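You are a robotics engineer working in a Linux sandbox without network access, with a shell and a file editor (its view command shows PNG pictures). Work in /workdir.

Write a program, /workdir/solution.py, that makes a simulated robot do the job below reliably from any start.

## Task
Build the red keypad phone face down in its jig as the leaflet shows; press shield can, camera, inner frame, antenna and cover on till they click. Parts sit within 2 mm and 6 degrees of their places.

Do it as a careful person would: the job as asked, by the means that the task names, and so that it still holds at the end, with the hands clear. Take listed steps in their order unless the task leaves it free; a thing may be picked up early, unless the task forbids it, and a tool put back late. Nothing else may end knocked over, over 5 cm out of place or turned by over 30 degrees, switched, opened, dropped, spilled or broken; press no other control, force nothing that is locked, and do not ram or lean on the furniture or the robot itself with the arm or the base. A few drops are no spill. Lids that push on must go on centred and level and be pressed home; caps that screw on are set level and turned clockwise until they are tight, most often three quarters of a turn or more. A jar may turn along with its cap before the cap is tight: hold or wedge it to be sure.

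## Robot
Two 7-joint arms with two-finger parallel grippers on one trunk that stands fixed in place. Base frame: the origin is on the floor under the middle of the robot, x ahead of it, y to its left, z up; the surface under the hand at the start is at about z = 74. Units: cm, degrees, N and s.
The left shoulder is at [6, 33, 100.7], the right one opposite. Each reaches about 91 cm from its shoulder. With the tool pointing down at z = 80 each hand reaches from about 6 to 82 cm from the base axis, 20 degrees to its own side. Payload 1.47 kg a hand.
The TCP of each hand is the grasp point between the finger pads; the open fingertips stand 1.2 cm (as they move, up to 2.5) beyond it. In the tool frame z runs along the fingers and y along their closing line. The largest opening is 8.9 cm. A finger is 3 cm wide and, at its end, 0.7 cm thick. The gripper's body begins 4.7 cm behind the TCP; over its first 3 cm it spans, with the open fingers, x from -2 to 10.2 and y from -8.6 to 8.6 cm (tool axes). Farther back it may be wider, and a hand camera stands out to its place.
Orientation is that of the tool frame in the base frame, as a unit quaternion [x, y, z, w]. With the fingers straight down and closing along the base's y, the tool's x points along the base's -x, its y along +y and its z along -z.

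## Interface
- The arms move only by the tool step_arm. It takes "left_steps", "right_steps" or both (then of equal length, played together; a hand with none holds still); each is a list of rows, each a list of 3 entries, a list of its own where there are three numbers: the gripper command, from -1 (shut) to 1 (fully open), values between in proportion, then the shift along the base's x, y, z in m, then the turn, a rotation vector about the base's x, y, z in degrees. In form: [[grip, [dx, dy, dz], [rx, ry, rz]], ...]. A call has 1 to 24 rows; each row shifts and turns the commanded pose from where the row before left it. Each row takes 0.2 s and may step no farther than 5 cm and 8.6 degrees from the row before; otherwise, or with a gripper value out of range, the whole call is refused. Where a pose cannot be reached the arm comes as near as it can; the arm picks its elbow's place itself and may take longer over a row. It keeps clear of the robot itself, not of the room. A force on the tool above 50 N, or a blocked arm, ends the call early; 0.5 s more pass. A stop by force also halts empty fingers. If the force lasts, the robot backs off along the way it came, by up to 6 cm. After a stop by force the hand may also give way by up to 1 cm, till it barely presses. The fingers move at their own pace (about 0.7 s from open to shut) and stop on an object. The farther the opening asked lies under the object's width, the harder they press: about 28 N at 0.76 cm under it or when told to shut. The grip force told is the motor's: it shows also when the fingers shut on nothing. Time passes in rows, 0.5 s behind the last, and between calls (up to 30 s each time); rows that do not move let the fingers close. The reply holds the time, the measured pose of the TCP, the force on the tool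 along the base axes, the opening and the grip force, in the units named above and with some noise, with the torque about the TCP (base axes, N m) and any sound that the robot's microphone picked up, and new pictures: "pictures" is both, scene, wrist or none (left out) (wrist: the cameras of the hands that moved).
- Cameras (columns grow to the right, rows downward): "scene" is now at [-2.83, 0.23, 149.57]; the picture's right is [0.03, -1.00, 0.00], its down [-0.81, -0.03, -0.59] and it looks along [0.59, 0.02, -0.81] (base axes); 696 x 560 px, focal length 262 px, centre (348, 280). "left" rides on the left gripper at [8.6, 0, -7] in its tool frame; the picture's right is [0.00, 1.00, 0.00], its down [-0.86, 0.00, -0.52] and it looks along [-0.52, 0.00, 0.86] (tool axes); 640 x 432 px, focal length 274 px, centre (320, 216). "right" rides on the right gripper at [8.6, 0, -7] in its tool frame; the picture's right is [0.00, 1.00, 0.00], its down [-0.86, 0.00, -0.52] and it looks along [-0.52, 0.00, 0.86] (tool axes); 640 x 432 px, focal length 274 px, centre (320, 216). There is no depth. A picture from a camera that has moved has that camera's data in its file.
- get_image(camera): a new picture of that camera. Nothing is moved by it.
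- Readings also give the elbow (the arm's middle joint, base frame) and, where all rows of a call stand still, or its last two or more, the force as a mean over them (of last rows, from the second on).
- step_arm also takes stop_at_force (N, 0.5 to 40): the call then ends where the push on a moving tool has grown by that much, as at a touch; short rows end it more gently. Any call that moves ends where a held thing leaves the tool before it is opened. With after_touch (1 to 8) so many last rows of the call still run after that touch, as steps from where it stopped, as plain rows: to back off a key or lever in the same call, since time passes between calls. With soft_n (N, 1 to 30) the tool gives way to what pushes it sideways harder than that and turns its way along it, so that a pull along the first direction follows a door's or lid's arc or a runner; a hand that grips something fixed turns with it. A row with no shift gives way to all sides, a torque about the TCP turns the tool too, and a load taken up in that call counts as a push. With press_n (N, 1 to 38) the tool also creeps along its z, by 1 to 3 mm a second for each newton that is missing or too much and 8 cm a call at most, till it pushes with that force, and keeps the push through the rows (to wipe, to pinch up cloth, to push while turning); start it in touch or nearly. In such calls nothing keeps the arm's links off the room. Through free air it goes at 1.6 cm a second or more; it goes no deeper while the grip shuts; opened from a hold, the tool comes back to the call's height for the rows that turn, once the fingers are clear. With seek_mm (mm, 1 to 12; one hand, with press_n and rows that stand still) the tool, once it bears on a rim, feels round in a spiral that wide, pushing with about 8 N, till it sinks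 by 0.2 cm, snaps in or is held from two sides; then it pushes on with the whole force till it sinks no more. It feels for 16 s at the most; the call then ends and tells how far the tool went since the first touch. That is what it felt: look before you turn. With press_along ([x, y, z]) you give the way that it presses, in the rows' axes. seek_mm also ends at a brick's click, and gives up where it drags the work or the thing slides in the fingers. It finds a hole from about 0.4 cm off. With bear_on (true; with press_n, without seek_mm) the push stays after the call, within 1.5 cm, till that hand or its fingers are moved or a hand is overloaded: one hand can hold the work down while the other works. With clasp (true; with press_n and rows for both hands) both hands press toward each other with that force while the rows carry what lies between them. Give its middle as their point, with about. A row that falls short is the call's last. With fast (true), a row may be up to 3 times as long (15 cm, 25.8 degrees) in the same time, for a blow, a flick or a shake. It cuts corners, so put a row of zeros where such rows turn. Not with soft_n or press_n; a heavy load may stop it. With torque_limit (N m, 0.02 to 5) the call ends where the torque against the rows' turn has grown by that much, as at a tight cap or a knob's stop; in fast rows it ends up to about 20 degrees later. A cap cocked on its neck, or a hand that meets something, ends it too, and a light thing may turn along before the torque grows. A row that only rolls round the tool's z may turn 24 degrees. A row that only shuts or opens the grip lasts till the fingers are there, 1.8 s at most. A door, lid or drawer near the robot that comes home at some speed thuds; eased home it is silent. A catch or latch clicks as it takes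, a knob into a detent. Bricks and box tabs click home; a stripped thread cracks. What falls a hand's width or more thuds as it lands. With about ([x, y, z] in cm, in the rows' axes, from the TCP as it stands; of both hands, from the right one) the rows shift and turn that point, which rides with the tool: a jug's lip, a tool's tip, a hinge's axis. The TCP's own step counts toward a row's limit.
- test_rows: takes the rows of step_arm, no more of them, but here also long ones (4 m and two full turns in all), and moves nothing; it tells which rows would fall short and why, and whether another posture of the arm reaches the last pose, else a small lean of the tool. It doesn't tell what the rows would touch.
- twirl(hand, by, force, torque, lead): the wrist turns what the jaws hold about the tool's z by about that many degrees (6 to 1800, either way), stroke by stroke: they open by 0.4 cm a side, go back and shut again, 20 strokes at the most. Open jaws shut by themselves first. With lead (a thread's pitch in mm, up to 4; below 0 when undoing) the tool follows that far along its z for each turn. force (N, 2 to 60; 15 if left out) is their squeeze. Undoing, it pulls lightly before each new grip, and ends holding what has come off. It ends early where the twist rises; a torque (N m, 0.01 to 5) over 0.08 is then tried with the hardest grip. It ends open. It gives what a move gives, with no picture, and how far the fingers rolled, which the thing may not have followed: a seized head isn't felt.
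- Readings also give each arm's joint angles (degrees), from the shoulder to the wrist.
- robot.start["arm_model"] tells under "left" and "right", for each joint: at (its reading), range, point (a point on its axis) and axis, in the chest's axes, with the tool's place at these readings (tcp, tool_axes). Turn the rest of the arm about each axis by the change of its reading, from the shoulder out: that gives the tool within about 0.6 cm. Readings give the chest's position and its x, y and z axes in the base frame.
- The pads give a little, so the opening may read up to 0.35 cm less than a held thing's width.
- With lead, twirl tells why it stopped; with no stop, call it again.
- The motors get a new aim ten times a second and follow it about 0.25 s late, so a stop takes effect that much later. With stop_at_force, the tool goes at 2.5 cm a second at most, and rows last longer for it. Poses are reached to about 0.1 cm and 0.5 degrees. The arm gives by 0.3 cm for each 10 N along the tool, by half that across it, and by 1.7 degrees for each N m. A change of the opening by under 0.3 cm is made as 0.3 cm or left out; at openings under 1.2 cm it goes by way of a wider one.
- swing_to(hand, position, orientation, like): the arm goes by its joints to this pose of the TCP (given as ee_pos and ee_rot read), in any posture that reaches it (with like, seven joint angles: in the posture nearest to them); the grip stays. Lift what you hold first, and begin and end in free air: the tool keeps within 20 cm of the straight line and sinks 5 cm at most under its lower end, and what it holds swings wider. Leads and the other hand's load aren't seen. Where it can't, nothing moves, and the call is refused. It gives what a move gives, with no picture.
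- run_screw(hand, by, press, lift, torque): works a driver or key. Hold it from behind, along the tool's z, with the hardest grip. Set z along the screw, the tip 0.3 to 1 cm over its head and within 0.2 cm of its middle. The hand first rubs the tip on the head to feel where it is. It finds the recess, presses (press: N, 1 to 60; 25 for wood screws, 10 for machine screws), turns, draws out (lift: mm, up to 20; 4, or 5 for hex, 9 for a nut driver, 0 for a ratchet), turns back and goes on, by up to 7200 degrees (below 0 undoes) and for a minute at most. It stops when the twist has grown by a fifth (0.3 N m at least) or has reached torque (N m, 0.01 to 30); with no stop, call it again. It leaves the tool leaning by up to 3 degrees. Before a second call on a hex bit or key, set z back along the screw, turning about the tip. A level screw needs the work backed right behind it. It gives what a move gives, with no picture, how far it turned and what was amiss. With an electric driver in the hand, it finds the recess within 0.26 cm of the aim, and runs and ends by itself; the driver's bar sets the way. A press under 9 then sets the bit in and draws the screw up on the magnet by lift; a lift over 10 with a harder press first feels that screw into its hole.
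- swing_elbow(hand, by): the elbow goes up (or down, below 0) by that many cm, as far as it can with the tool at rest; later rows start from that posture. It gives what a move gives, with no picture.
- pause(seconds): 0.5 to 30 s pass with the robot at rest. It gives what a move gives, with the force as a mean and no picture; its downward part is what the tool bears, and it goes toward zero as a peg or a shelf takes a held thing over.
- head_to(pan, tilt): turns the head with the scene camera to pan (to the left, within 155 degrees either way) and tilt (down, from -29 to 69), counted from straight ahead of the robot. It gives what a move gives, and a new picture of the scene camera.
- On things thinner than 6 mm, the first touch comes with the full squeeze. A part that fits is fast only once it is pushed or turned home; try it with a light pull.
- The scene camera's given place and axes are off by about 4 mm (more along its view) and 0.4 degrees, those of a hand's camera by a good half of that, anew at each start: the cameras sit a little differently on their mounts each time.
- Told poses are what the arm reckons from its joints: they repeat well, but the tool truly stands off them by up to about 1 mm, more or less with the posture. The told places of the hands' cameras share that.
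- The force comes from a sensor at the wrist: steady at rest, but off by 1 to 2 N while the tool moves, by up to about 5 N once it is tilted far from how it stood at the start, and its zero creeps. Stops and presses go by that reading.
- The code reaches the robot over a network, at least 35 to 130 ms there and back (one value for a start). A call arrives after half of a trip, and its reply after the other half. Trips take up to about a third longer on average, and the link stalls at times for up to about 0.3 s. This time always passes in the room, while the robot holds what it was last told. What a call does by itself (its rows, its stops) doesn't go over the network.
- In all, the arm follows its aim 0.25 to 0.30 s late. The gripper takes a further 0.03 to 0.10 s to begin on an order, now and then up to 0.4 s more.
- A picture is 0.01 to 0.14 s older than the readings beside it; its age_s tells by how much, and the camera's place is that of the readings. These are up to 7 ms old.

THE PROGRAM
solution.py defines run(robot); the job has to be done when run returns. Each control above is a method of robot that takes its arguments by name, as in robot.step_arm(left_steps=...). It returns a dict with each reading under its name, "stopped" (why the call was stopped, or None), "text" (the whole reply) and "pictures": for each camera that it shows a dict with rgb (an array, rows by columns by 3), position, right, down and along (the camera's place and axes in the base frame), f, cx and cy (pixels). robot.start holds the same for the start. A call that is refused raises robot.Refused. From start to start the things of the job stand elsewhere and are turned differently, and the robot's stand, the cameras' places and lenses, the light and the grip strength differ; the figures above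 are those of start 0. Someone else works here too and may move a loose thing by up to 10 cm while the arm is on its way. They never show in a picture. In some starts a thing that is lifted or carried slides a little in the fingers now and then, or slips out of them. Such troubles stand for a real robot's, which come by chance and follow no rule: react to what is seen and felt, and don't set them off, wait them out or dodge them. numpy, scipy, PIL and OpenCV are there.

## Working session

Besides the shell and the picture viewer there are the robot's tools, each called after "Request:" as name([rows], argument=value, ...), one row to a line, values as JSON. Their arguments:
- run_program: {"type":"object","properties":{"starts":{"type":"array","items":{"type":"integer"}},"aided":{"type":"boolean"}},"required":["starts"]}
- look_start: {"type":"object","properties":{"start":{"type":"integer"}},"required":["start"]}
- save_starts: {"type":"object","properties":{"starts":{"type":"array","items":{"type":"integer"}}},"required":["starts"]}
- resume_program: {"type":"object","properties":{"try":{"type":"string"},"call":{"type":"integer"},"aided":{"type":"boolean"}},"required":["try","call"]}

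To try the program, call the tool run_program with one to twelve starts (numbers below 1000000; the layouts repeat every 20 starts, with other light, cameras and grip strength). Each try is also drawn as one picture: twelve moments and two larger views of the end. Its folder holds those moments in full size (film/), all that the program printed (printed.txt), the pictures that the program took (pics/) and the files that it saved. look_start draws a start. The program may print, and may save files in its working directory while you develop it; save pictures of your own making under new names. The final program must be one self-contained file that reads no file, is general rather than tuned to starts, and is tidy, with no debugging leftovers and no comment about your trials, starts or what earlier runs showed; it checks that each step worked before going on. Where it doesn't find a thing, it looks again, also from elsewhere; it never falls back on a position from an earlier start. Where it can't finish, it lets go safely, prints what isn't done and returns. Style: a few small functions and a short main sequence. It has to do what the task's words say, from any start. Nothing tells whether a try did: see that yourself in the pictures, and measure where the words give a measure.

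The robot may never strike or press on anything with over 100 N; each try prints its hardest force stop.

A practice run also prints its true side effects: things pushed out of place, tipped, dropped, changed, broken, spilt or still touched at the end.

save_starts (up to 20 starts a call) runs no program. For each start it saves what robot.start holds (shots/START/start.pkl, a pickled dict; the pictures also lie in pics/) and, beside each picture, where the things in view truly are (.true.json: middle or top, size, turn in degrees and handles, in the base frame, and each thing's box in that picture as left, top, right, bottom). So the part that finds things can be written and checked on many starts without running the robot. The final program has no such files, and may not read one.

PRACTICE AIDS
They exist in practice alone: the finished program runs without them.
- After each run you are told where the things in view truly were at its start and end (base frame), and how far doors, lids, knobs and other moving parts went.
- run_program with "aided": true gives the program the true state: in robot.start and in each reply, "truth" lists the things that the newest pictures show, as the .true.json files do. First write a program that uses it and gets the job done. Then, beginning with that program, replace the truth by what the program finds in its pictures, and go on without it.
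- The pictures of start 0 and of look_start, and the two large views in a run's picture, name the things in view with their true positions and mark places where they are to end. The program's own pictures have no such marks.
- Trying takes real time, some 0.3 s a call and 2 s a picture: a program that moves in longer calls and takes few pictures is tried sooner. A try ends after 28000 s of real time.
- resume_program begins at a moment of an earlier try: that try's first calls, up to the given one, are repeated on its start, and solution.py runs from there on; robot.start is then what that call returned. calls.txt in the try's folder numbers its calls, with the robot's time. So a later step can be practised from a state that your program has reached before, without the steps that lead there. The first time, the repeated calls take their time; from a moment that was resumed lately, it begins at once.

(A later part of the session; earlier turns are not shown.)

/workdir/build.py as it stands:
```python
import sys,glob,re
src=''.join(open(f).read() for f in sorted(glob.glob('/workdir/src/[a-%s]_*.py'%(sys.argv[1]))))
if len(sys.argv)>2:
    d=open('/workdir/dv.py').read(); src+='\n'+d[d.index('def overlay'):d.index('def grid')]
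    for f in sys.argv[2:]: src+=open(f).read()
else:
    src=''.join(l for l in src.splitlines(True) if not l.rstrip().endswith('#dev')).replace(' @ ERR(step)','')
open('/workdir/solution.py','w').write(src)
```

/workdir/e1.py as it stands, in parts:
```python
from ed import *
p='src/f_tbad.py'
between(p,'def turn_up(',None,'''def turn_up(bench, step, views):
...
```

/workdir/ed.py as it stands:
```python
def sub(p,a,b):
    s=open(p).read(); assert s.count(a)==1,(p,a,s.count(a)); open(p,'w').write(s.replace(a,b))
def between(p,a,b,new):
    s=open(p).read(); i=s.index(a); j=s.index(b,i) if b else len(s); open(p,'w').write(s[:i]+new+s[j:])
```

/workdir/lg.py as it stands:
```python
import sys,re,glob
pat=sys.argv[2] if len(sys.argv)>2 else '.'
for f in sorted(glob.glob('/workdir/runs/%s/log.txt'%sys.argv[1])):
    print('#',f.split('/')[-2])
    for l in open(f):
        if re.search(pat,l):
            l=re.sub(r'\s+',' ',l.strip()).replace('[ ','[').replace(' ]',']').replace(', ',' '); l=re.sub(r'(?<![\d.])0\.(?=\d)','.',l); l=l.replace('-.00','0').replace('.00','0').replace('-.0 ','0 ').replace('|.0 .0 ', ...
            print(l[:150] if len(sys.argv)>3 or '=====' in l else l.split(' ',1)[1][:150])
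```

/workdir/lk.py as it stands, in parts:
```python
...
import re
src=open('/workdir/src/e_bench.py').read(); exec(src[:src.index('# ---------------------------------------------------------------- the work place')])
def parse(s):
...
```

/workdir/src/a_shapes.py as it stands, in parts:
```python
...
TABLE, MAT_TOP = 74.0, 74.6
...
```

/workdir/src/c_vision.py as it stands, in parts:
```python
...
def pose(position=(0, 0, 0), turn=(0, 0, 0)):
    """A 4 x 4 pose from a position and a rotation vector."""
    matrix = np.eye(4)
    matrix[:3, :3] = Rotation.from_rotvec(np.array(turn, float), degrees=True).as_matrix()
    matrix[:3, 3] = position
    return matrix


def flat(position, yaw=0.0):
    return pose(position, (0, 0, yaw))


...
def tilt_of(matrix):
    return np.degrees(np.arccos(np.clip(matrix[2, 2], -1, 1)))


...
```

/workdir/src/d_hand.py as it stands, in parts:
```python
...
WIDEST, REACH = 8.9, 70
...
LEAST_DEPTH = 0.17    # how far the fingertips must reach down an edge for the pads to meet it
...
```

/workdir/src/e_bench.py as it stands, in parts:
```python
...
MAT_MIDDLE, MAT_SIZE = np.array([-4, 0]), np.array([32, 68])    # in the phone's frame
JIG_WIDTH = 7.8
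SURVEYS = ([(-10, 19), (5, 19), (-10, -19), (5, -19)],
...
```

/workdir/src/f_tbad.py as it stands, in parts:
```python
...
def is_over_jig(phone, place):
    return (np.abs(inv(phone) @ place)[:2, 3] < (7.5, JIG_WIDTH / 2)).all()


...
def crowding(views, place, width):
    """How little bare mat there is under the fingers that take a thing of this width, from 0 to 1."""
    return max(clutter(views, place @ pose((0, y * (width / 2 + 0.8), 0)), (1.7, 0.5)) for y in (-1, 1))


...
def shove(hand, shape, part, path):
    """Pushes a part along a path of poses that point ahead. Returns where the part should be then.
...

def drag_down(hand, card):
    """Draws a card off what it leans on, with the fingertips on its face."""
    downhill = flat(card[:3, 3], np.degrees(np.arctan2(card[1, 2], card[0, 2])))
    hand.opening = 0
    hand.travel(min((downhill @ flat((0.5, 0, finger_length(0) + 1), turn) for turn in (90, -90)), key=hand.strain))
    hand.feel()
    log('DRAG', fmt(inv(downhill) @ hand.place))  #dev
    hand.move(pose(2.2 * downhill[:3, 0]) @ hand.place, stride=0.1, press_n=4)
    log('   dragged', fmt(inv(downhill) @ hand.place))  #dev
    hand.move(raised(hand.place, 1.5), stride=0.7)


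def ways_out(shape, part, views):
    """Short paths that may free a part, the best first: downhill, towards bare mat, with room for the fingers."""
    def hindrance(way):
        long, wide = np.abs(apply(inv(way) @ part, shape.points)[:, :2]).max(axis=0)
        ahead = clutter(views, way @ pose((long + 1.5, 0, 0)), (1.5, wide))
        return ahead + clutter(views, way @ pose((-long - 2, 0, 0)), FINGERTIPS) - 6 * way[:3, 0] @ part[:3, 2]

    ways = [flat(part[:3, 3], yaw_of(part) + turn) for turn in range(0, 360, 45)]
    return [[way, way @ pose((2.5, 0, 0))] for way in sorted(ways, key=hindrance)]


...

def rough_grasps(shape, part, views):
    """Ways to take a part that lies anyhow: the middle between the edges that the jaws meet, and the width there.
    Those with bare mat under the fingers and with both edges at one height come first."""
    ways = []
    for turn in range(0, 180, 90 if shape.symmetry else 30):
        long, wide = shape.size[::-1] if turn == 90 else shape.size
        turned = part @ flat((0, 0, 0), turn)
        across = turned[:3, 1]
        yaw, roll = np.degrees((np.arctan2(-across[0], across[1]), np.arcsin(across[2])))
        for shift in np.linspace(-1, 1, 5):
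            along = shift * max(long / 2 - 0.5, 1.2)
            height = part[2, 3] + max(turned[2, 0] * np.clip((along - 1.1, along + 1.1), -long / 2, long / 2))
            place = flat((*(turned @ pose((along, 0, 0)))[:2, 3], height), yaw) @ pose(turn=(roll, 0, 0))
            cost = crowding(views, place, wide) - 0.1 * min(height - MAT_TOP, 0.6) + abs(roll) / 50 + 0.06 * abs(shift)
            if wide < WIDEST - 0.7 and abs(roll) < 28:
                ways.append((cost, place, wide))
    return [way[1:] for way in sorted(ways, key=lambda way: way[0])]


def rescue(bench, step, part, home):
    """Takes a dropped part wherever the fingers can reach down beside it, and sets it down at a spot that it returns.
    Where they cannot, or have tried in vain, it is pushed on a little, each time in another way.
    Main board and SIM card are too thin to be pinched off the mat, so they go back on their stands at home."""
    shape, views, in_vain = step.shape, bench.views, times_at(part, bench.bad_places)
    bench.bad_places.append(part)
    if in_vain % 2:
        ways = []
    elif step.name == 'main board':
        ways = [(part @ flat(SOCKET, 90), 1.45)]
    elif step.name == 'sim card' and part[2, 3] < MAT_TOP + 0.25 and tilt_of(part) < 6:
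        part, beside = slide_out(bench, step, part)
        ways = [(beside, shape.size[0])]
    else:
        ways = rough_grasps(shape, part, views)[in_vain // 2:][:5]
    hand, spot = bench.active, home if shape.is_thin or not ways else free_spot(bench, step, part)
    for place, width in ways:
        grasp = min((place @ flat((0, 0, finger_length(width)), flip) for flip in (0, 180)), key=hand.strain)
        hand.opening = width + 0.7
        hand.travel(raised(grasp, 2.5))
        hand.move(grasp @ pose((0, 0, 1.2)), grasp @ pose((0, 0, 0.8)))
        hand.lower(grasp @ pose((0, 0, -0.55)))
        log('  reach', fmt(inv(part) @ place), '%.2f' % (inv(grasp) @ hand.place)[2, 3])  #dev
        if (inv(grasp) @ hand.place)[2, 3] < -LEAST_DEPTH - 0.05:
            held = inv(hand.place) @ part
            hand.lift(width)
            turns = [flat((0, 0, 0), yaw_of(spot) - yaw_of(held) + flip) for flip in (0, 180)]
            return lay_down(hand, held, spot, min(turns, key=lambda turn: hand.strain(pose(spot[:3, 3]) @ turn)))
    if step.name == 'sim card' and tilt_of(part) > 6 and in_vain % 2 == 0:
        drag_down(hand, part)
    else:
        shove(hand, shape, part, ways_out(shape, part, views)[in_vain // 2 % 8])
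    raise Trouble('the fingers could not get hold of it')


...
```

```bash
cd /workdir && python lg.py '062_start*' 'DROP|found|DRAG|dragged|OK|FAILED|gap' | cut -c1-120 | awk '/^#/{n=0} {n++; if(n<=20) print}'
```

```text
# 062_start0
found right [44.46 -24.92 75.39|.0] t0 10 T[44.5 -25.0 75.3] y0 t0 [75.3 75.4]
gap 2.5 2.50
DROP [-4.57 3.9 0.]
found right [49.25 -2.07 75.37|-31.8 -1.4 -6.3] t31 .92 T[49.3 -2.1 75.3] y-8 t32 [74.6 76.1]
gap .77 1.50
found right [49.38 -1.11 75.01|-15.7 -2.0 -5.7] t15 .92 T[49.4 -1.2 75.0] y-6 t15 [74.6 75.4]
found right [49.37 -1.10 75.02|-15.6 -2.2 -5.8] t15 .92 T[49.4 -1.2 75.0] y-6 t15 [74.6 75.4]
DRAG [.58 -.04 2.34|.0 .2 -89.9]
dragged [2.67 -.02 1.99|-.2 .4 -90.1]
found right [49.38 -1.05 750|-15.4 -2.1 -4.8] t15 .92 T[49.5 -1.1 75.0] y-5 t15 [74.6 75.4]
found right [49.37 -1.09 75.05|-15.7 -1.8 -5.0] t15 .92 T[49.5 -1.1 75.0] y-5 t15 [74.6 75.4]
DRAG [.61 -.04 2.31|.1 -.1 -89.8]
dragged [2.67 .01 1.96|-.1 .3 -89.8]
found right [49.39 -1.02 75.03|-15.3 -1.8 -4.1] t15 .92 T[49.5 -1.1 75.0] y-4 t15 [74.6 75.4]
found right [49.41 -1.02 75.04|-15.3 -1.8 -4.0] t15 .92 T[49.5 -1.1 75.0] y-4 t15 [74.6 75.4]
DRAG [.51 -.08 2.33|-.2 -.2 -90.3]
dragged [2.70 .04 1.99|-.3 -.1 -90.2]
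found right [49.43 -.94 75.02|-14.9 -1.9 -2.9] t14 .92 T[49.5 -1.0 75.0] y-3 t14 [74.6 75.3]
found right [47.15 -.73 74.69|-1.3] t0 .96 T[47.2 -.8 74.6] y-1 t0 [74.6 74.7]
# 062_start1
found right [44.47 -19.97 75.43|.1] t0 .93 T[44.5 -20.0 75.3] y0 t0 [75.3 75.4]
gap 2.48 2.50
DROP [4.88 -3.69 0.]
found right [58.40 -4.89 75.25|30.7 -3.5 6.5] t30 .87 T[58.4 -4.9 75.3] y8 t31 [74.6 76.0]
DRAG [.54 0 2.40|.0 -.2 90.0]
dragged [2.42 -.10 1.75|.3 .1 90.0]
found right [58.49 -4.95 75.25|30.3 -2.8 4.4] t30 .90 T[58.5 -4.9 75.3] y5 t30 [74.6 76.0]
found right [58.63 -6.17 74.92|14.9 -2.7 3.5] t15 .92 T[58.6 -6.2 75.0] y4 t14 [74.6 75.3]
gap 1.48 1.50
found right [44.56 -19.93 75.38|.1] t0 .93 T[44.6 -19.9 75.3] y0 t0 [75.3 75.4]
gap 2.48 2.50
OK sim card
# 062_start10
found right [34.54 -24.94 75.41|-.2] t0 10 T[34.5 -25.0 75.3] y0 t0 [75.3 75.4]
gap 2.49 2.50
DROP [3.1 4.01 0.]
found right [47.44 -1.79 75.26|-24.5 4.9 38.0] t24 .92 T[47.4 -1.9 75.2] y41 t24 [74.6 75.9]
gap 1.48 1.50
found right [34.48 -25.01 75.43|-.5] t0 10 T[34.5 -25.1 75.3] y-1 t0 [75.3 75.4]
gap 2.49 2.50
OK sim card
found right [34.50 -24.93 75.48|.3] t0 .93 T[34.5 -25.0 75.3] y0 t0 [75.3 75.4]
gap 2.49 2.50
DROP [-.94 3.64 0.]
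found right [42.70 -1.86 75.25|-21.7 -9.7 -43.6] t23 .92 T[42.7 -2.0 75.2] y-46 t23 [74.6 75.8]
DRAG [.55 -.08 2.30|0 -.4 -89.9]
dragged [2.69 -.14 1.78|-.1 -.1 -89.8]
found right [42.47 -1.74 75.24|-20.8 -11.1 -52.2] t22 .92 T[42.5 -1.9 75.2] y-55 t22 [74.6 75.7]
found right [42.48 -1.72 75.22|-20.5 -11.0 -52.3] t22 .91 T[42.5 -1.8 75.2] y-55 t22 [74.6 75.7]
DRAG [.53 .03 2.31|.2 0 -90.0]
dragged [2.67 -.06 1.84|-.1 .1 -90.1]
found right [42.42 -1.64 75.19|-19.7 -11.4 -55.6] t21 .91 T[42.4 -1.8 75.1] y-58 t21 [74.6 75.6]
# 062_start12
found right [34.45 -24.97 75.41|.3] t0 .91 T[34.5 -25.0 75.3] y0 t0 [75.3 75.4]
gap 2.48 2.50
DROP [.18 -3.42 0.]
found right [43.87 -10.74 75.05|16.8 -8.4 41.5] t18 .88 T[43.9 -10.7 75.0] y43 t17 [74.5 75.5]
DRAG [.52 .08 2.35|-.2 .2 89.6]
dragged [2.60 .06 20|0 .2 89.7]
found right [43.81 -10.77 75.07|16.4 -8.5 44.5] t17 .89 T[43.9 -10.8 75.0] y46 t17 [74.5 75.4]
found right [43.84 -10.75 75.03|16.8 -9.7 44.3] t18 .90 T[43.9 -10.8 75.0] y46 t17 [74.5 75.4]
DRAG [.53 .07 2.35|.0 -.2 90.1]
dragged [2.49 .11 2.01|.3 .1 90.1]
found right [43.82 -10.79 75.04|16.5 -9.8 46.8] t18 .89 T[43.9 -10.8 75.0] y48 t16 [74.5 75.4]
found right [43.82 -10.79 750|15.2 -6.3 47.5] t15 .86 T[43.9 -10.8 75.0] y48 t16 [74.5 75.4]
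DRAG [.48 -.07 2.39|.2 .2 90.0]
dragged [2.72 -.12 2.06|0 .0 90.0]
found right [43.83 -10.80 75.05|14.2 -6.8 50.0] t15 .87 T[43.9 -10.8 75.0] y51 t16 [74.5 75.4]
found right [43.84 -10.82 75.03|15.2 -6.6 49.7] t15 .84 T[43.9 -10.8 75.0] y51 t16 [74.5 75.4]
DRAG [.56 -.02 2.33|-.1 -.1 90.3]
dragged [2.63 -.11 20|.3 .1 90.3]
found right [43.78 -10.83 75.05|14.1 -6.9 53.3] t15 .87 T[43.8 -10.9 75.0] y54 t16 [74.5 75.4]
# 062_start2
found right [39.43 -25.05 75.40|.0] t0 .97 T[39.5 -25.0 75.3] y0 t0 [75.3 75.4]
gap 2.49 2.50
DROP [3.8 -3.54 0.]
found right [53.13 -12.27 74.66|0 0 -178.4] t0 .93 T[53.2 -12.2 74.6] y-178 t180 [74.6 74.7]
found right [58.66 -11.77 75.62|-.2 -.1 2.1] t0 .03 T[58.3 -12.0 74.0] y-177 t180 [74.0 74.1]
TROUBLE it was not found
TROUBLE it was not found
TROUBLE it was not found
TROUBLE it was not found
FAILED sim card T[58.3 -12.0 74.0] y-177 t180 [74.0 74.1]
# 062_start3
found right [34.43 -14.83 75.43|.8] t0 .93 T[34.5 -15.0 75.3] y0 t0 [75.3 75.4]
gap 2.5 2.50
DROP [4.59 -3.42 0.]
found left [48.79 -.24 75.17|25.6 -3.3 5.1] t25 .91 T[48.7 -.2 75.2] y6 t26 [74.6 75.8]
DRAG [.57 .02 2.43|-.6 .1 89.7]
dragged [2.66 .03 1.89|-.3 .3 90.0]
found right [48.73 -.11 75.18|25.3 -4.0 2.9] t25 .86 T[48.8 -.3 75.2] y4 t25 [74.6 75.8]
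found right [48.67 -.13 75.26|25.4 -3.4 3.1] t25 .79 T[48.8 -.3 75.2] y4 t25 [74.6 75.8]
gap 1.48 1.50
found right [34.52 -14.91 75.51|2.1] t0 .91 T[34.6 -15.0 75.3] y2 t0 [75.3 75.4]
gap 2.5 2.50
OK sim card
# 062_start4
found left [34.40 -9.90 75.39|.1] t0 .96 T[34.5 -10.0 75.3] y0 t0 [75.3 75.4]
gap 2.48 2.50
DROP [3.3 -3.98 0.]
found left [47.24 4.92 75.17|23.3 -2.5 4.1] t23 .90 T[47.4 4.9 75.1] y5 t23 [74.6 75.7]
DRAG [.55 .01 2.31|.5 -.1 89.9]
dragged [2.68 -.07 1.82|.3 .1 89.7]
found left [47.33 4.85 75.16|22.6 -1.2 .5] t22 .88 T[47.4 4.8 75.1] y1 t22 [74.6 75.6]
found left [47.32 4.83 75.14|22.4 -1.2 .4] t22 .91 T[47.4 4.8 75.1] y0 t22 [74.6 75.6]
DRAG [.58 .08 2.31|-.3 -.3 90.0]
dragged [2.79 .19 1.86|-.2 0 90.0]
found left [47.32 4.80 75.17|22.0 -.7 -.2] t21 .92 T[47.5 4.7 75.1] y-1 t22 [74.6 75.6]
found left [47.36 4.78 75.09|21.6 -1.0 -.4] t21 .92 T[47.5 4.7 75.1] y0 t21 [74.6 75.6]
DRAG [.60 .13 2.34|.1 .3 90.1]
dragged [2.75 .17 1.90|.2 .4 90.3]
found left [47.36 4.74 75.08|21.1 -.9 -.8] t21 .88 T[47.5 4.7 75.1] y-1 t21 [74.6 75.6]
found left [47.35 4.74 75.11|21.1 -.8 -.6] t21 .91 T[47.5 4.7 75.1] y-1 t21 [74.6 75.6]
DRAG [.56 .03 2.31|.2 -.4 89.6]
dragged [2.70 .12 1.87|.4 -.2 89.7]
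found left [47.38 4.70 75.11|20.5 -1.1 -1.3] t20 .88 T[47.5 4.6 75.1] y-1 t20 [74.6 75.6]
# 062_start5
found right [49.50 -25.03 75.44|-.0] t0 .90 T[49.5 -25.0 75.3] y0 t0 [75.3 75.4]
gap 2.48 2.50
DROP [.4 -3.42 0.]
found right [59.50 -12.81 74.67|158.3] t0 .93 T[59.5 -12.8 74.6] y158 t180 [74.6 74.7]
found right [62.18 -13.90 74.67|158.0] t0 .93 T[62.2 -13.9 74.6] y158 t180 [74.6 74.7]
found right [62.21 -13.90 74.64|157.9] t0 .94 T[62.2 -13.9 74.6] y158 t180 [74.6 74.7]
found right [62.20 -13.90 74.66|158.1] t0 .93 T[62.2 -13.9 74.6] y158 t180 [74.6 74.7]
found right [62.21 -13.88 74.67|158.3] t0 .93 T[62.2 -13.9 74.6] y158 t180 [74.6 74.7]
found right [62.22 -13.89 74.67|158.1] t0 .92 T[62.2 -13.9 74.6] y158 t180 [74.6 74.7]
found right [62.19 -13.88 74.68|158.0] t0 .93 T[62.2 -13.9 74.6] y158 t180 [74.6 74.7]
found right [62.22 -13.89 74.67|158.2] t0 .93 T[62.2 -13.9 74.6] y158 t180 [74.6 74.7]
found right [62.22 -13.87 74.66|158.0] t0 .93 T[62.2 -13.9 74.6] y158 t180 [74.6 74.7]
found right [62.21 -13.89 74.65|157.9] t0 .93 T[62.2 -13.9 74.6] y158 t180 [74.6 74.7]
found right [62.22 -13.88 74.67|158.0] t0 .93 T[62.2 -13.9 74.6] y158 t180 [74.6 74.7]
found right [62.21 -13.89 74.69|158.3] t0 .93 T[62.2 -13.9 74.6] y158 t180 [74.6 74.7]
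found right [62.22 -13.89 74.70|158.2] t0 .93 T[62.2 -13.9 74.6] y158 t180 [74.6 74.7]
found right [62.21 -13.88 74.68|158.1] t0 .92 T[62.2 -13.8 74.6] y158 t180 [74.6 74.7]
found right [62.20 -13.89 74.67|158.0] t0 .93 T[62.2 -13.8 74.6] y158 t180 [74.6 74.7]
found right [62.21 -13.91 74.68|158.2] t0 .93 T[62.2 -13.8 74.6] y158 t180 [74.6 74.7]
# 062_start6
found right [34.54 -20.04 75.43|-.0] t0 .88 T[34.5 -20.0 75.3] y0 t0 [75.3 75.4]
gap 2.49 2.50
DROP [-4.99 -3.92 0.]
found right [39.02 -4.93 75.38|28.4 2.4 -16.9] t28 .74 T[39.0 -4.9 75.3] y-19 t29 [74.6 76.1]
gap 1.52 1.50
found right [34.52 -19.97 75.46|.7] t0 .90 T[34.5 -19.9 75.3] y0 t0 [75.3 75.4]
gap 2.49 2.50
OK sim card
found right [34.52 -20.02 75.44|-.1] t0 .90 T[34.5 -20.0 75.3] y0 t0 [75.3 75.4]
gap 2.49 2.50
DROP [.08 -3.82 0.]
found right [44.49 -5.77 75.08|17.1 -6.9 24.9] t18 .90 T[44.5 -5.7 75.0] y26 t16 [74.6 75.5]
gap 1.48 1.50
found right [34.70 -20.06 75.50|.1] t0 .90 T[34.7 -20.0 75.3] y0 t0 [75.3 75.4]
gap 2.49 2.50
OK sim card
# 062_start7
found right [34.43 -15.06 75.43|.0] t0 10 T[34.5 -15.0 75.3] y0 t0 [75.3 75.4]
gap 2.48 2.50
DROP [4.58 3.79 0.]
found left [48.75 7.91 75.30|-31.9 -1.3 -.8] t31 .76 T[48.8 7.9 75.3] y-1 t33 [74.6 76.0]
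DRAG [.48 -.03 3.47|.2 0 -89.4]
dragged [2.65 -.10 2.86|.0 .2 -89.6]
found left [48.75 8.32 75.16|-26.3 -1.9 2.7] t26 .83 T[48.8 8.3 75.2] y3 t26 [74.6 75.8]
found left [48.73 8.31 75.19|-26.1 -1.3 2.7] t26 .85 T[48.8 8.3 75.2] y3 t26 [74.6 75.8]
gap .68 1.50
found left [49.11 8.76 75.36|-20.2] t0 .87 T[49.2 8.7 75.3] y-19 t4 [75.1 75.4]
found left [49.12 8.75 75.37|-21.1] t0 .85 T[49.2 8.7 75.3] y-20 t4 [75.1 75.4]
found left [49.11 9.34 74.99|-14.6 -.1 -21.9] t14 .90 T[49.2 9.3 75.0] y-22 t14 [74.6 75.3]
DRAG [.56 -.01 2.34|-.5 .2 -89.9]
dragged [2.58 .01 2.07|-.4 .3 -90.0]
found left [49.12 9.42 74.67|-19.6] t0 .99 T[49.2 9.4 74.6] y-20 t0 [74.6 74.7]
found left [48.63 9.32 74.70|-8.4] t0 10 T[48.7 9.3 74.6] y-9 t0 [74.6 74.7]
found left [37.50 10.85 74.67|-.3 -.2 171.2] t0 .03 T[41.1 9.8 74.6] y-3 t0 [74.6 74.7]
found left [40.99 9.83 74.67|-2.8] t0 10 T[41.1 9.8 74.6] y-3 t0 [74.6 74.7]
found left [36.81 9.81 74.68|7.4] t0 .99 T[36.9 9.8 74.6] y8 t0 [74.6 74.7]
# 062_start8
found right [39.59 -25.04 75.46|-.2] t0 .99 T[39.5 -25.0 75.3] y0 t0 [75.3 75.4]
gap 2.47 2.50
DROP [-1.15 -3.41 0.]
found right [48.10 -10.28 75.20|17.9 3.9 -32.2] t18 .84 T[47.9 -10.2 75.1] y-33 t20 [74.6 75.7]
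DRAG [.46 -.02 2.41|.3 -.3 89.8]
dragged [2.54 -.05 1.88|.5 -.1 89.9]
found right [48.06 -10.35 75.17|17.7 3.2 -28.2] t17 .88 T[47.9 -10.3 75.1] y-29 t19 [74.6 75.6]
found right [48.07 -10.34 75.14|17.2 3.0 -28.7] t17 .87 T[47.9 -10.3 75.1] y-29 t19 [74.6 75.6]
DRAG [.48 .08 2.44|-.2 0 89.6]
dragged [2.65 .01 1.94|.0 0 89.8]
found right [480 -10.36 75.17|17.9 2.3 -23.4] t17 .86 T[47.8 -10.3 75.1] y-24 t19 [74.6 75.6]
found right [480 -10.36 75.15|17.4 2.3 -23.6] t17 .86 T[47.8 -10.3 75.1] y-23 t19 [74.6 75.6]
DRAG [.54 .11 2.40|-.2 .2 90.0]
dragged [2.69 .06 1.93|.1 .3 90.3]
found right [47.92 -10.39 75.17|17.5 1.6 -19.4] t17 .87 T[47.8 -10.3 75.1] y-19 t19 [74.6 75.6]
found right [47.98 -10.40 75.08|16.6 1.0 -20.2] t16 .88 T[47.8 -10.3 75.1] y-19 t19 [74.6 75.6]
DRAG [.51 .01 2.47|-.1 -.5 90.1]
dragged [2.47 0 1.99|.3 -.3 90.1]
found right [47.94 -10.46 75.15|17.2 1.5 -17.9] t17 .89 T[47.8 -10.4 75.1] y-18 t18 [74.6 75.6]
# 062_start9
found right [34.52 -29.88 75.39|.2] t0 .91 T[34.5 -30.0 75.3] y0 t0 [75.3 75.4]
gap 2.48 2.50
DROP [4.25 -3.85 0.]
found right [48.03 -14.19 75.61|23.5 -11.6 11.7] t26 .92 T[48.0 -14.3 75.6] y15 t26 [74.9 76.3]
DRAG [.56 -.02 2.39|.3 .1 90.2]
dragged [2.44 -.02 1.42|.3 .2 90.2]
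found right [48.02 -14.42 75.52|22.0 -12.2 13.5] t25 .92 T[48.0 -14.5 75.5] y16 t25 [74.9 76.2]
found right [47.76 -14.82 75.25|25.5 -8.8 30.1] t26 .88 T[47.8 -15.0 75.2] y34 t26 [74.5 75.9]
DRAG [.57 -.05 2.38|.1 -.1 90.0]
dragged [2.76 -.13 1.79|.1 .1 89.9]
found right [47.71 -14.94 75.17|23.5 -9.3 33.8] t24 .88 T[47.7 -15.1 75.2] y37 t24 [74.5 75.8]
found right [47.70 -14.93 75.16|23.0 -9.8 33.6] t24 .89 T[47.7 -15.1 75.2] y37 t24 [74.5 75.8]
DRAG [.40 .18 2.52|-.3 -.1 90.3]
dragged [2.46 .13 1.89|-.1 -.1 90.4]
found right [47.65 -14.98 75.19|22.5 -9.4 37.2] t24 .91 T[47.7 -15.1 75.1] y40 t23 [74.5 75.8]
found right [47.67 -14.98 75.16|22.6 -10.2 36.9] t24 .88 T[47.7 -15.1 75.1] y40 t23 [74.5 75.8]
DRAG [.49 .13 2.42|-.3 -.3 90.3]
dragged [2.72 .07 1.88|.0 0 90.3]
found right [47.67 -15.03 75.16|21.0 -8.7 41.0] t22 .89 T[47.7 -15.2 75.1] y43 t23 [74.5 75.7]
```

```bash
cd /workdir && cut -c1-150 runs/062_start7/log.txt | sed -n '17,200p'; cut -c1-150 runs/062_start3/log.txt | sed -n '17,200p'
```

```text
  86   reach [0.01 -0.31 0.49|25.0 -25.0 87.5] -0.05
  89   reach [0.01 -0.78 0.29|25.0 -25.0 87.5] -0.16
  92   reach [0.00 -1.21 0.02|25.0 -25.0 87.5] -0.12
  95 DRAG [0.48 -0.03 3.47|0.2 -0.0 -89.4]
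  96    dragged [2.65 -0.10 2.86|0.0 0.2 -89.6]
  97 TROUBLE the fingers could not get hold of it
 107 found left [48.75 8.32 75.16|-26.3 -1.9 2.7] t26 0.83 T[48.8, 8.3, 75.2] y3 t26 [74.6, 75.8]
 109 SHOVE [4.79 4.29 -0.18|0.0 0.0 93.1] [2.50 -0.00 0.00|0.0 0.0 -0.0] False 0.01
 110    shoved [-2.77 0.01 0.03|-0.2 0.0 -0.0]
 111 TROUBLE the fingers could not get hold of it
 121 found left [48.73 8.31 75.19|-26.1 -1.3 2.7] t26 0.85 T[48.8, 8.3, 75.2] y3 t26 [74.6, 75.8]
 124   reach [0.00 -0.73 0.26|20.5 -20.5 88.3] -0.23
 128 gap 0.68 1.50
 128 TROUBLE the fingers missed it
 138 found left [49.11 8.76 75.36|0.0 0.0 -20.2] t0 0.87 T[49.2, 8.7, 75.3] y-19 t4 [75.1, 75.4]
 140 SHOVE [5.16 4.73 0.01|0.0 0.0 -20.1] [2.50 0.00 0.00|0.0 0.0 0.0] False 0.02
 141    shoved [-2.27 -0.02 -0.06|0.1 0.2 0.1]
 142 TROUBLE the fingers could not get hold of it
 152 found left [49.12 8.75 75.37|0.0 0.0 -21.1] t0 0.85 T[49.2, 8.7, 75.3] y-20 t4 [75.1, 75.4]
 155   reach [0.00 0.00 0.00|0.0 0.0 90.0] 0.17
 158   reach [0.00 -0.60 0.00|0.0 0.0 90.0] 0.17
 161   reach [0.00 -1.20 0.00|0.0 0.0 90.0] 0.15
 164   reach [-1.20 0.00 0.00|0.0 0.0 0.0] 0.13
 167   reach [-0.60 0.00 0.00|0.0 0.0 0.0] 0.10
 169 SHOVE [5.16 4.72 0.02|-0.0 -0.0 -156.1] [2.50 -0.00 0.00|0.0 0.0 -0.0] False 0.07
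 170    shoved [1.54 0.04 0.08|-0.2 0.4 0.2]
 171 TROUBLE the fingers could not get hold of it
 181 found left [49.11 9.34 74.99|-14.6 -0.1 -21.9] t14 0.90 T[49.2, 9.3, 75.0] y-22 t14 [74.6, 75.3]
 184   reach [0.01 -0.07 0.26|11.1 -11.1 89.5] 0.19
 187   reach [0.01 -0.64 0.15|11.1 -11.1 89.5] 0.15
 190   reach [0.00 -1.20 0.01|11.1 -11.1 89.5] 0.16
 193   reach [-1.20 -0.01 0.05|-0.0 3.0 -0.0] 1.09
 196   reach [-0.60 -0.01 0.05|-0.0 3.0 -0.0] 0.96
 199 DRAG [0.56 -0.01 2.34|-0.5 0.2 -89.9]
 200    dragged [2.58 0.01 2.07|-0.4 0.3 -90.0]
 201 TROUBLE the fingers could not get hold of it
 211 found left [49.12 9.42 74.67|0.0 0.0 -19.6] t0 0.99 T[49.2, 9.4, 74.6] y-20 t0 [74.6, 74.7]
 213 SHOVE [5.16 5.39 -0.68|-0.0 -0.0 -154.5] [2.50 0.00 0.00|0.0 0.0 0.0] True 0.30
 215    shoved [0.07 -0.01 0.39|-0.0 -0.0 0.1]
 216 TROUBLE the fingers could not get hold of it
 226 found left [48.63 9.32 74.70|0.0 0.0 -8.4] t0 1.00 T[48.7, 9.3, 74.6] y-9 t0 [74.6, 74.7]
 226 ROUTE [8.67 5.29 -0.65|0.0 0.0 -8.3] (2, 36) (2, 40) [-15.8+1.9j  -1. -0.j ] 122.1
 228 SHOVE [4.67 5.29 0.00|0.0 0.0 171.7] [11.51 0.00 0.00|0.0 0.0 -0.0] True 0.28
 232    shoved [0.23 0.16 0.34|0.1 -0.2 -0.1]
 237 found left [37.50 10.85 74.67|-0.3 -0.2 171.2] t0 0.03 T[41.1, 9.8, 74.6] y-3 t0 [74.6, 74.7]
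 237    MOVED [37.49 11.14 75.03|0.1 -0.2 -8.5] [40.77 9.99 75.02|0.0 0.0 0.0]
 241 found left [40.99 9.83 74.67|0.0 0.0 -2.8] t0 1.00 T[41.1, 9.8, 74.6] y-3 t0 [74.6, 74.7]
 241 ROUTE [1.03 5.79 -0.68|0.0 0.0 -2.7] (2, 17) (2, 40) [-15.8+0.2j  -1. +0.j ] 27.8
 243 SHOVE [-2.97 5.79 0.00|0.0 0.0 177.3] [6.00 -0.00 0.00|0.0 0.0 0.0] True 0.31
 246    shoved [-0.00 0.09 0.39|0.2 -0.1 -0.0]
 251 found left [36.81 9.81 74.68|0.0 0.0 7.4] t0 0.99 T[36.9, 9.8, 74.6] y8 t0 [74.6, 74.7]
 251 ROUTE [-3.14 5.76 -0.66|0.0 0.0 7.5] (2, 28) (2, 81) [-13.1+33.8j  -0.  +1.j ] 48.6
 253 SHOVE [-7.14 5.76 0.00|-0.0 -0.0 -172.5] [10.00 0.00 0.00|0.0 0.0 0.0] True 0.29
 257    shoved [0.30 0.08 0.28|-0.1 0.0 0.1]
 258 FAILED sim card  T[36.9, 9.8, 74.6] y8 t0 [74.6, 74.7]
  89   reach [0.04 0.20 0.42|-19.9 19.9 88.4] -0.20
  92   reach [0.02 0.72 0.25|-19.9 19.9 88.4] 0.21
  95   reach [0.00 1.21 0.02|-19.9 19.9 88.4] 0.23
  98 DRAG [0.57 0.02 2.43|-0.6 0.1 89.7]
  99    dragged [2.66 0.03 1.89|-0.3 0.3 90.0]
 100 TROUBLE the fingers could not get hold of it
 112 found right [48.73 -0.11 75.18|25.3 -4.0 2.9] t25 0.86 T[48.8, -0.3, 75.2] y4 t25 [74.6, 75.8]
 114 SHOVE [4.78 -4.36 -0.20|0.0 0.0 -88.3] [2.50 0.00 0.00|0.0 0.0 -0.0] True 0.51
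 115    shoved [-2.94 0.04 0.50|0.0 0.2 -0.0]
 116 TROUBLE the fingers could not get hold of it
 126 found right [48.67 -0.13 75.26|25.4 -3.4 3.1] t25 0.79 T[48.8, -0.3, 75.2] y4 t25 [74.6, 75.8]
 129   reach [0.03 -0.40 0.42|-19.9 19.9 88.4] -0.03
 132   reach [0.03 0.20 0.42|-19.9 19.9 88.4] -0.29
 136 gap 1.48 1.50
 137    lay at [-9.59 -19.01 0.06|0.0 0.0 0.5]
 146 found right [34.52 -14.91 75.51|0.0 0.0 2.1] t0 0.91 T[34.6, -15.0, 75.3] y2 t0 [75.3, 75.4]
 159 gap 2.5 2.50
 160    lay at [-9.59 -19.01 0.06|0.0 0.0 0.5]
 165 OK sim card
```

View /workdir/runs/062_start7/film.png

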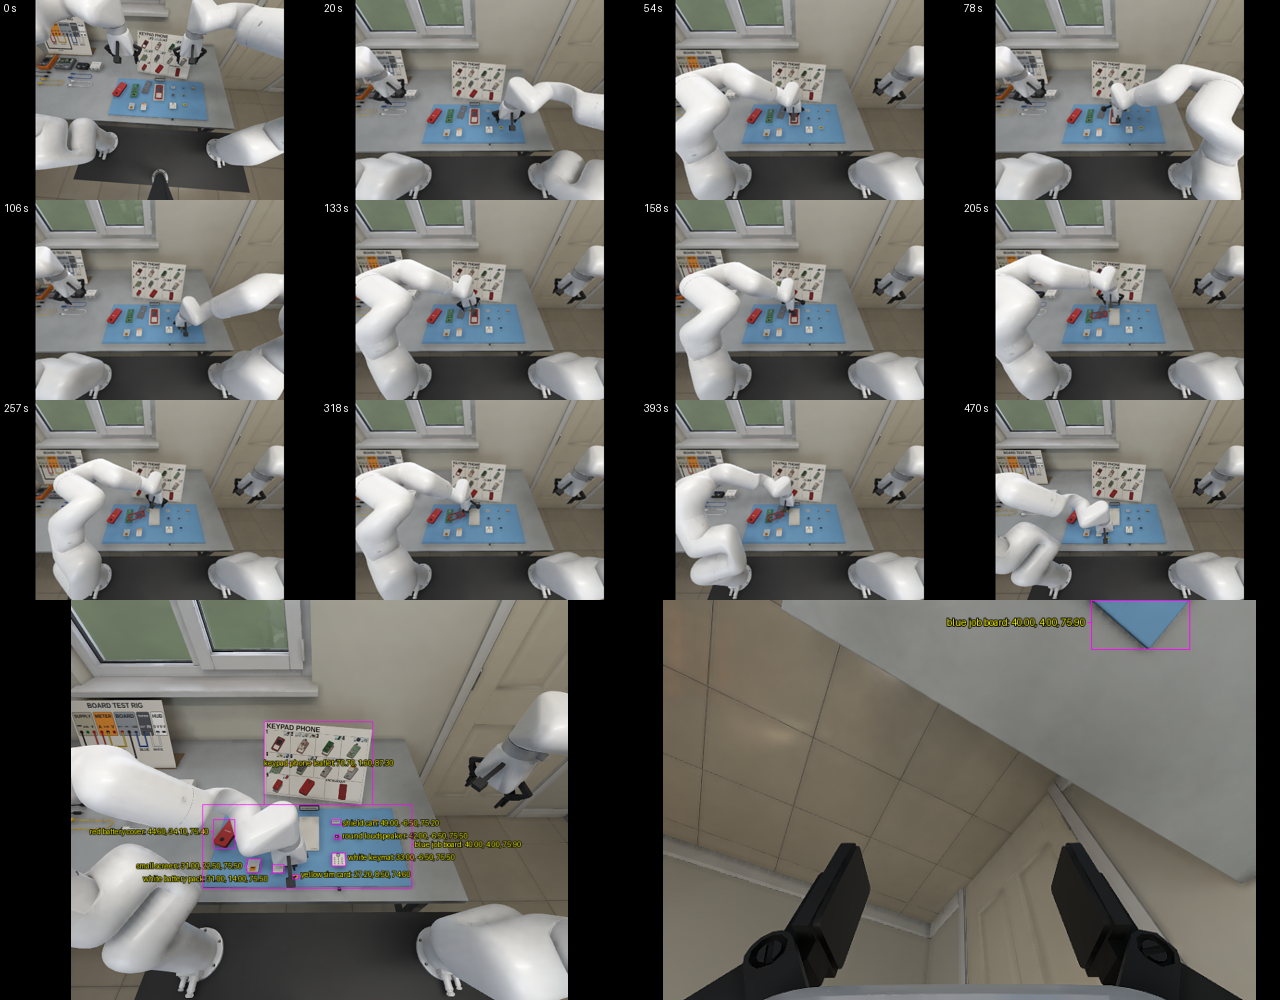

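```bash
cd /workdir && cat > e2.py <<'EOF'
from ed import *
between('src/f_tbad.py','def drag_down(','def ways_out(','')
sub('src/f_tbad.py','''    if step.name == 'sim card' and tilt_of(part) > 6 and in_vain % 2 == 0:
        drag_down(hand, part)
    else:
        shove(hand, shape, part, ways_out(shape, part, views)[in_vain // 2 % 8])
''','''    shove(hand, shape, part, ways_out(shape, part, views)[in_vain // 2 % 8])
''')
between('src/f_tbad.py','def rough_grasps(','def rescue(','''def meets_jig(phone, place, width):
    """Whether the fingers that take a thing of this width would come down on the jig."""
    corners = [place @ pose((x, y * (width / 2 + 1.1), 0)) for x in (-1.55, 1.55) for y in (-1, 1)]
    return place[2, 3] < JIG_TOP + LEAST_DEPTH and any(is_over_jig(phone, corner) for corner in corners)


def rough_grasps(phone, shape, part, views):
    """Ways to take a part that lies anyhow: the middle between the edges that the jaws meet, and the width there.
    Those with bare mat under the fingers and with both edges at one height come first."""
    ways = []
    for turn in range(0, 180, 90 if shape.symmetry else 30):
        long, wide = shape.size[::-1] if turn == 90 else shape.size
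        turned = part @ flat((0, 0, 0), turn)
        across = turned[:3, 1]
        yaw, roll = np.degrees((np.arctan2(-across[0], across[1]), np.arcsin(across[2])))
        farthest, count = (long / 2 + 0.9, 19) if shape.is_thin else (max(long / 2 - 0.5, 1.2), 5)
        for along in np.linspace(-farthest, farthest, count):
            height = part[2, 3] + max(turned[2, 0] * np.clip((along - 1.2, along + 1.2), -long / 2, long / 2))
            place = flat((*(turned @ pose((along, 0, 0)))[:2, 3], height), yaw) @ pose(turn=(roll, 0, 0))
            cost = (crowding(views, place, wide) + meets_jig(phone, place, wide) + abs(roll) / 50
                    + 0.06 * abs(along) / farthest - 0.1 * min(height - MAT_TOP, 0.6))
            if wide < WIDEST - 0.7 and abs(roll) < 28 and height > MAT_TOP + LEAST_DEPTH * shape.is_thin:
                ways.append((cost, place, wide))
    return [way[1:] for way in sorted(ways, key=lambda way: way[0])]


''')
sub('src/f_tbad.py','rough_grasps(shape, part, views)[','rough_grasps(bench.active.phone, shape, part, views)[')
sub('src/e_bench.py','JIG_WIDTH = 7.8','JIG_WIDTH, JIG_TOP = 7.8, 75.5')
EOF
python e2.py; cat src/a_shapes.py | sed -n 1,95p; cat src/b_models.py
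```

```text
"""Builds the red keypad phone in its jig.

Every part is described by its outline and print. Template matching finds a part, and fitting the
description's edges to pictures of a hand camera measures it. Lengths are in cm, angles in degrees.
A part's own frame has x towards the phone's earpiece end, y to the left and z = 0 in its top face.
"""
import copy
from itertools import chain, product

import cv2
import numpy as np
from numpy.lib.stride_tricks import sliding_window_view
from scipy.ndimage import map_coordinates
from scipy.spatial.transform import Rotation

TABLE, MAT_TOP = 74.0, 74.6

# ---------------------------------------------------------------- what the parts look like

MAT, WHITE, BLACK = (100, 145, 185), (220, 215, 200), (35, 35, 35)
RED, GREEN, BLUE = (175, 40, 38), (35, 105, 55), (50, 85, 170)
GOLD, YELLOW, ORANGE = (205, 170, 70), (235, 195, 45), (220, 120, 40)
GREY, SILVER, CREAM = (100, 100, 100), (180, 180, 180), (240, 200, 120)


def box(x, y, long, wide, radius=0.0):
    """The corners of a rounded rectangle, counter-clockwise."""
    arc = np.linspace(0, np.pi / 2, 7 if radius else 1)
    corners = []
    for k, sign in enumerate(((1, 1), (-1, 1), (-1, -1), (1, -1))):
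        middle = np.array([x, y]) + np.array(sign) * (np.array([long, wide]) / 2 - radius)
        corners.append(middle + radius * np.c_[np.cos(arc + k * np.pi / 2), np.sin(arc + k * np.pi / 2)])
    return np.vstack(corners)


def disc(x, y, diameter):
    return box(x, y, diameter, diameter, diameter / 2)


def patch(polygon, colour, z=0.0, depth=0.0):
    """A flat print (no depth), a solid that reaches down from z, or a pit (depth below zero)."""
    return np.array(polygon, float), colour, z, depth


class Shape:
    """Patches, the first being the body, and points along their edges.
    Turned by symmetry degrees it is the same again; 0 means round."""

    def __init__(self, *patches, symmetry=360):
        self.patches, self.symmetry = patches, symmetry
        self.size = np.ptp(patches[0][0], axis=0)
        self.low = np.r_[-self.size / 2, patches[0][2] - patches[0][3]]
        self.high = np.r_[self.size / 2, max(z for _, _, z, _ in patches)]
        self.is_thin = self.low[2] > -0.1
        self.crest = max(z for polygon, _, z, _ in patches if (polygon.min(0) * polygon.max(0) < 0).all())
        spacing = np.clip(self.size.max() / 50, 0.06, 0.14)
        rows = []
        for index, (polygon, colour, z, depth) in enumerate(patches):
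            points, normals = along_edges(polygon, spacing)
            tone = np.zeros((len(points), 3))
            if not depth:
                tone = self.colour_at(points + 0.03 * normals) - self.colour_at(points - 0.03 * normals)
            ones, outward = np.ones(len(points)), -normals if depth < 0 else normals
            rows.append(np.c_[points, z * ones, outward, abs(depth) * ones, tone, index * ones])
        rows = np.vstack(rows)
        rows = rows[(rows[:, 5] > 0) | rows[:, 6:9].any(axis=1)]
        self.points, self.normals = rows[:, :3], np.c_[rows[:, 3:5], np.zeros(len(rows))]
        self.depths, self.index = rows[:, 5], rows[:, 9].astype(int)
        is_fine = np.array([np.ptp(polygon, axis=0).min() < 0.15 for polygon, *_ in patches])
        self.worth = np.where(is_fine[self.index], 0.2, 1)    # blur and glare wash fine lines out
        self.tones = rows[:, 6:9] / np.maximum(np.linalg.norm(rows[:, 6:9], axis=1, keepdims=True), 1)

    def colour_at(self, points):
        colours = np.tile(np.array(MAT, float), (len(points), 1))
        for polygon, colour, _, _ in self.patches:
            inside = [cv2.pointPolygonTest(polygon.astype('f4'), tuple(p), False) > 0 for p in points]
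            colours[inside] = colour
        return colours


def along_edges(polygon, spacing):
    """Evenly spaced points on a polygon and their outward normals."""
    sides = np.roll(polygon, -1, axis=0) - polygon
    lengths = np.linalg.norm(sides, axis=1)
    ends = np.cumsum(lengths)
    count = max(8, 4 * round(ends[-1] / spacing / 4))
    at = (np.arange(count) + 0.5) * ends[-1] / count
    side = np.searchsorted(ends, at)
    tangents = sides[side] / lengths[side, None]
    return polygon[side] + tangents * (at - ends[side] + lengths[side])[:, None], tangents[:, ::-1] * (1, -1)



PIN_HOLES = ((5.3, 1.8), (-5.6, -1.5))
SHAPES = {
    'shell': Shape(patch(box(0, 0, 12.58, 5.58, 0.95), RED, 0.21, 0.39),
                   patch(box(0, 0, 12.19, 5.19, 0.75), RED, 0.365, 0.15),
                   patch(box(2.1, 0, 4.2, 3.4), BLACK),
                   patch(box(-2.9, 0, 4.2, 4.0, 0.35), WHITE, -0.05, -0.13),
                   patch(box(5.22, 0, 1.23, 1.93, 0.2), BLACK, 0.18, 0.17),
                   patch(box(5.22, 0, 0.98, 1.68, 0.1), RED, 0.18, -0.17)),
    'keymat': Shape(patch(box(0, 0, 4.58, 4.48, 0.2), WHITE, 0, 0.3),
                    patch(disc(1.49, 0, 1.26), BLACK), patch(disc(1.49, 0, 0.81), WHITE),
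                    *[patch(disc(0.37 - 0.69 * i, 1.25 * j, 0.365), GREY) for i in range(4) for j in (-1, 0, 1)]),
    'screen': Shape(patch(box(0, 0, 4.6, 3.8, 0.1), WHITE, -0.02, 0.3),
                    patch(box(0, 0, 4.3, 3.5), SILVER),
                    patch(box(-1.325, 0, 1.64, 1.97), ORANGE), patch(box(-0.905, 0, 0.44, 1.26), BLACK)),
    'earpiece': Shape(patch(box(0, 0, 0.89, 1.59, 0.25), GOLD, -0.025, 0.335), patch(box(0, 0, 0.5, 1.0), BLACK),
                      symmetry=180),
    'main board': Shape(patch(box(0, 0, 12.0, 5.0, 0.65), GREEN, 0, 0.08),
                        patch(box(0.8, 0, 1.5, 2.5), BLACK),
                        *[patch(box(0.8 + i, 0.5 * j, 0.32, 0.26), GOLD) for i in (-0.3, 0.3) for j in (-1, 0, 1)],
                        patch(box(-1.55, 0.95, 0.9, 0.9), BLACK, 0.09, 0.09),
                        patch(box(-1.5, -0.9, 0.6, 1.0), BLACK, 0.09, 0.09),
                        patch(box(3.9, -1.7, 1.78, 0.99, 0.15), BLACK, 0.22, 0.21),
                        patch(box(-3.8, 0, 2.3, 3.1), GOLD),
                        patch(box(-3.85, 0.55, 1.1, 1.1), BLACK, 0.09, 0.09),
                        patch(box(-3.85, -0.65, 0.9, 0.7), BLACK, 0.09, 0.09)),
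    'shield can': Shape(patch(box(0, 0, 2.2, 3.0, 0.1), SILVER, 0, 0.3),
                        *[patch(disc(0.1 + 0.5 * i, 0.5 * j, 0.28), GREY) for i in (-1, 0, 1) for j in range(-2, 3)]),
    'camera': Shape(patch(box(0, 0, 1.185, 1.185, 0.05), BLACK, 0, 0.57), patch(disc(0, 0, 0.9), BLACK, 0.28, 0.27),
                    symmetry=90),
    'sim card': Shape(patch([(0.75, 1.25), (-0.75, 1.25), (-0.75, -0.95), (-0.45, -1.25), (0.75, -1.25)],
                            YELLOW, 0, 0.02),
                      patch([(0, -1.0), (0.45, -0.25), (0.15, -0.25), (0.15, 0.88), (-0.15, 0.88),
                             (-0.15, -0.25), (-0.45, -0.25)], BLACK)),
    'motor': Shape(patch(box(0, 0, 1.5, 0.7, 0.12), BLUE, -0.08, 0.52), patch(box(0, 0, 1.0, 0.36), WHITE),
                   symmetry=180),
    'inner frame': Shape(patch(box(0, 0, 12.1, 5.1, 0.7), GREY, 0, 0.47),
                         patch(box(4.1, 0, 1.3, 1.3, 0.1), MAT, 0, -0.01),
                         patch(box(3.9, -1.7, 1.65, 0.86, 0.1), MAT, 0, -0.01),
                         patch(box(0.8, 0, 1.2, 2.2, 0.1), MAT, 0, -0.01),
                         patch(box(2.35, -0.8, 0.3, 1.4), GOLD),
                         *[patch(disc(x, y, 0.34), BLACK) for x, y in PIN_HOLES]),
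    'antenna': Shape(patch(box(0, 0, 0.8, 2.58, 0.05), ORANGE, -0.02, 0.41),
                     *[patch(box(x, 0, 0.1, 2.2), CREAM) for x in (-0.19, 0, 0.19)], symmetry=180),
    'loudspeaker': Shape(patch(disc(0, 0, 1.92), SILVER, 0, 0.45),
                         patch(disc(0, 0, 1.5), BLACK), patch(disc(0, 0, 0.6), SILVER), symmetry=0),
    'battery': Shape(patch(box(0, 0, 5.18, 3.58, 0.2), WHITE, -0.02, 0.46),
                     patch(box(1.985, 0, 1.0, 3.4), ORANGE),
                     *[patch(box(2.063, y, 0.55, 0.28), CREAM) for y in (-0.34, -0.75, -1.16)]),
    'cover': Shape(patch(box(0, 0, 12.58, 5.58, 0.95), RED, -0.04, 1.48),
                   patch(box(4.1, 0, 1.6, 1.6, 0.7), BLACK)),
}
```

```bash
cd /workdir && ls runs/062_start4/*.jpg runs/062_start12/*.jpg | head -30; grep -n "def clutter" -B12 -A14 src/c_wfind.py
```

```text
runs/062_start12/o0051_found_sim_card.jpg
runs/062_start12/o0080_found_sim_card.jpg
runs/062_start12/o0110_found_sim_card.jpg
runs/062_start12/o0124_found_sim_card.jpg
runs/062_start12/o0154_found_sim_card.jpg
runs/062_start12/o0169_found_sim_card.jpg
runs/062_start12/o0199_found_sim_card.jpg
runs/062_start12/o0213_found_sim_card.jpg
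runs/062_start12/o0243_found_sim_card.jpg
runs/062_start4/o0053_found_sim_card.jpg
runs/062_start4/o0077_found_sim_card.jpg
runs/062_start4/o0107_found_sim_card.jpg
runs/062_start4/o0121_found_sim_card.jpg
runs/062_start4/o0151_found_sim_card.jpg
runs/062_start4/o0166_found_sim_card.jpg
runs/062_start4/o0196_found_sim_card.jpg
runs/062_start4/o0210_found_sim_card.jpg
runs/062_start4/o0240_found_sim_card.jpg
runs/062_start4/o0254_found_sim_card.jpg
36-    seen = np.array([view.sees(points) for view in views])
37-    blue = [blueness(view.sample(view.project(points))) > np.percentile(blueness(view.rgb[::8, ::8]), 85) / 2
38-            for view in views]
39-    return seen.any(axis=0) & ~(seen & blue).any(axis=0)
40-
41-
42-def grid_on_mat(place, half):
43-    """Points 0.25 cm apart that fill a rectangle with this middle and half size."""
44-    steps = [np.linspace(-h, h, int(8 * h) + 1) for h in half]
45-    return apply(flat((*place[:2, 3], MAT_TOP), yaw_of(place)), np.stack(np.meshgrid(*steps, [0]), axis=-1)[:, :, 0])
46-
47-
48:def clutter(views, place, half):
49-    return is_taken(views, grid_on_mat(place, half)).mean()
50-
51-
52-def layers_of(image):
53-    """Per pixel: the colour (brightness counts for less than hue), its square, and the direction of an edge."""
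54-    colour = (image - 0.5 * image.mean(axis=2, keepdims=True)) / 100
55-    dx, dy = (cv2.Sobel(image, -1, *order, scale=1 / 8) for order in ((1, 0), (0, 1)))
56-    xx, yy, xy = ((one * other).sum(axis=2, keepdims=True) for one, other in ((dx, dx), (dy, dy), (dx, dy)))
57-    return np.dstack([colour, (colour ** 2).sum(axis=2), np.dstack([xx - yy, 2 * xy]) / (xx + yy + 64)])
58-
59-
60-def template(shape, yaw, scale):
61-    """Weights for the layers and a constant, which add up to 1 for a perfect likeness of the part."""
62-    half = int(np.linalg.norm(shape.size) / 2 * scale) + 7
```

```bash
cd /workdir && python build.py g dev.py chaos5.py && python -c "import solution" && ls runs/062_start5/*.jpg | head -3; python - <<'EOF'
import cv2,glob,numpy as np
a=sorted(glob.glob('/workdir/runs/062_start5/o*found*.jpg'))[:2]+['/workdir/runs/062_start12/o0080_found_sim_card.jpg']
cv2.imwrite('/workdir/v/sim.png',np.vstack([cv2.imread(f) for f in a]))
EOF
```

```text
runs/062_start5/o0051_found_sim_card.jpg
runs/062_start5/o0079_found_sim_card.jpg
runs/062_start5/o0079_route.jpg
```

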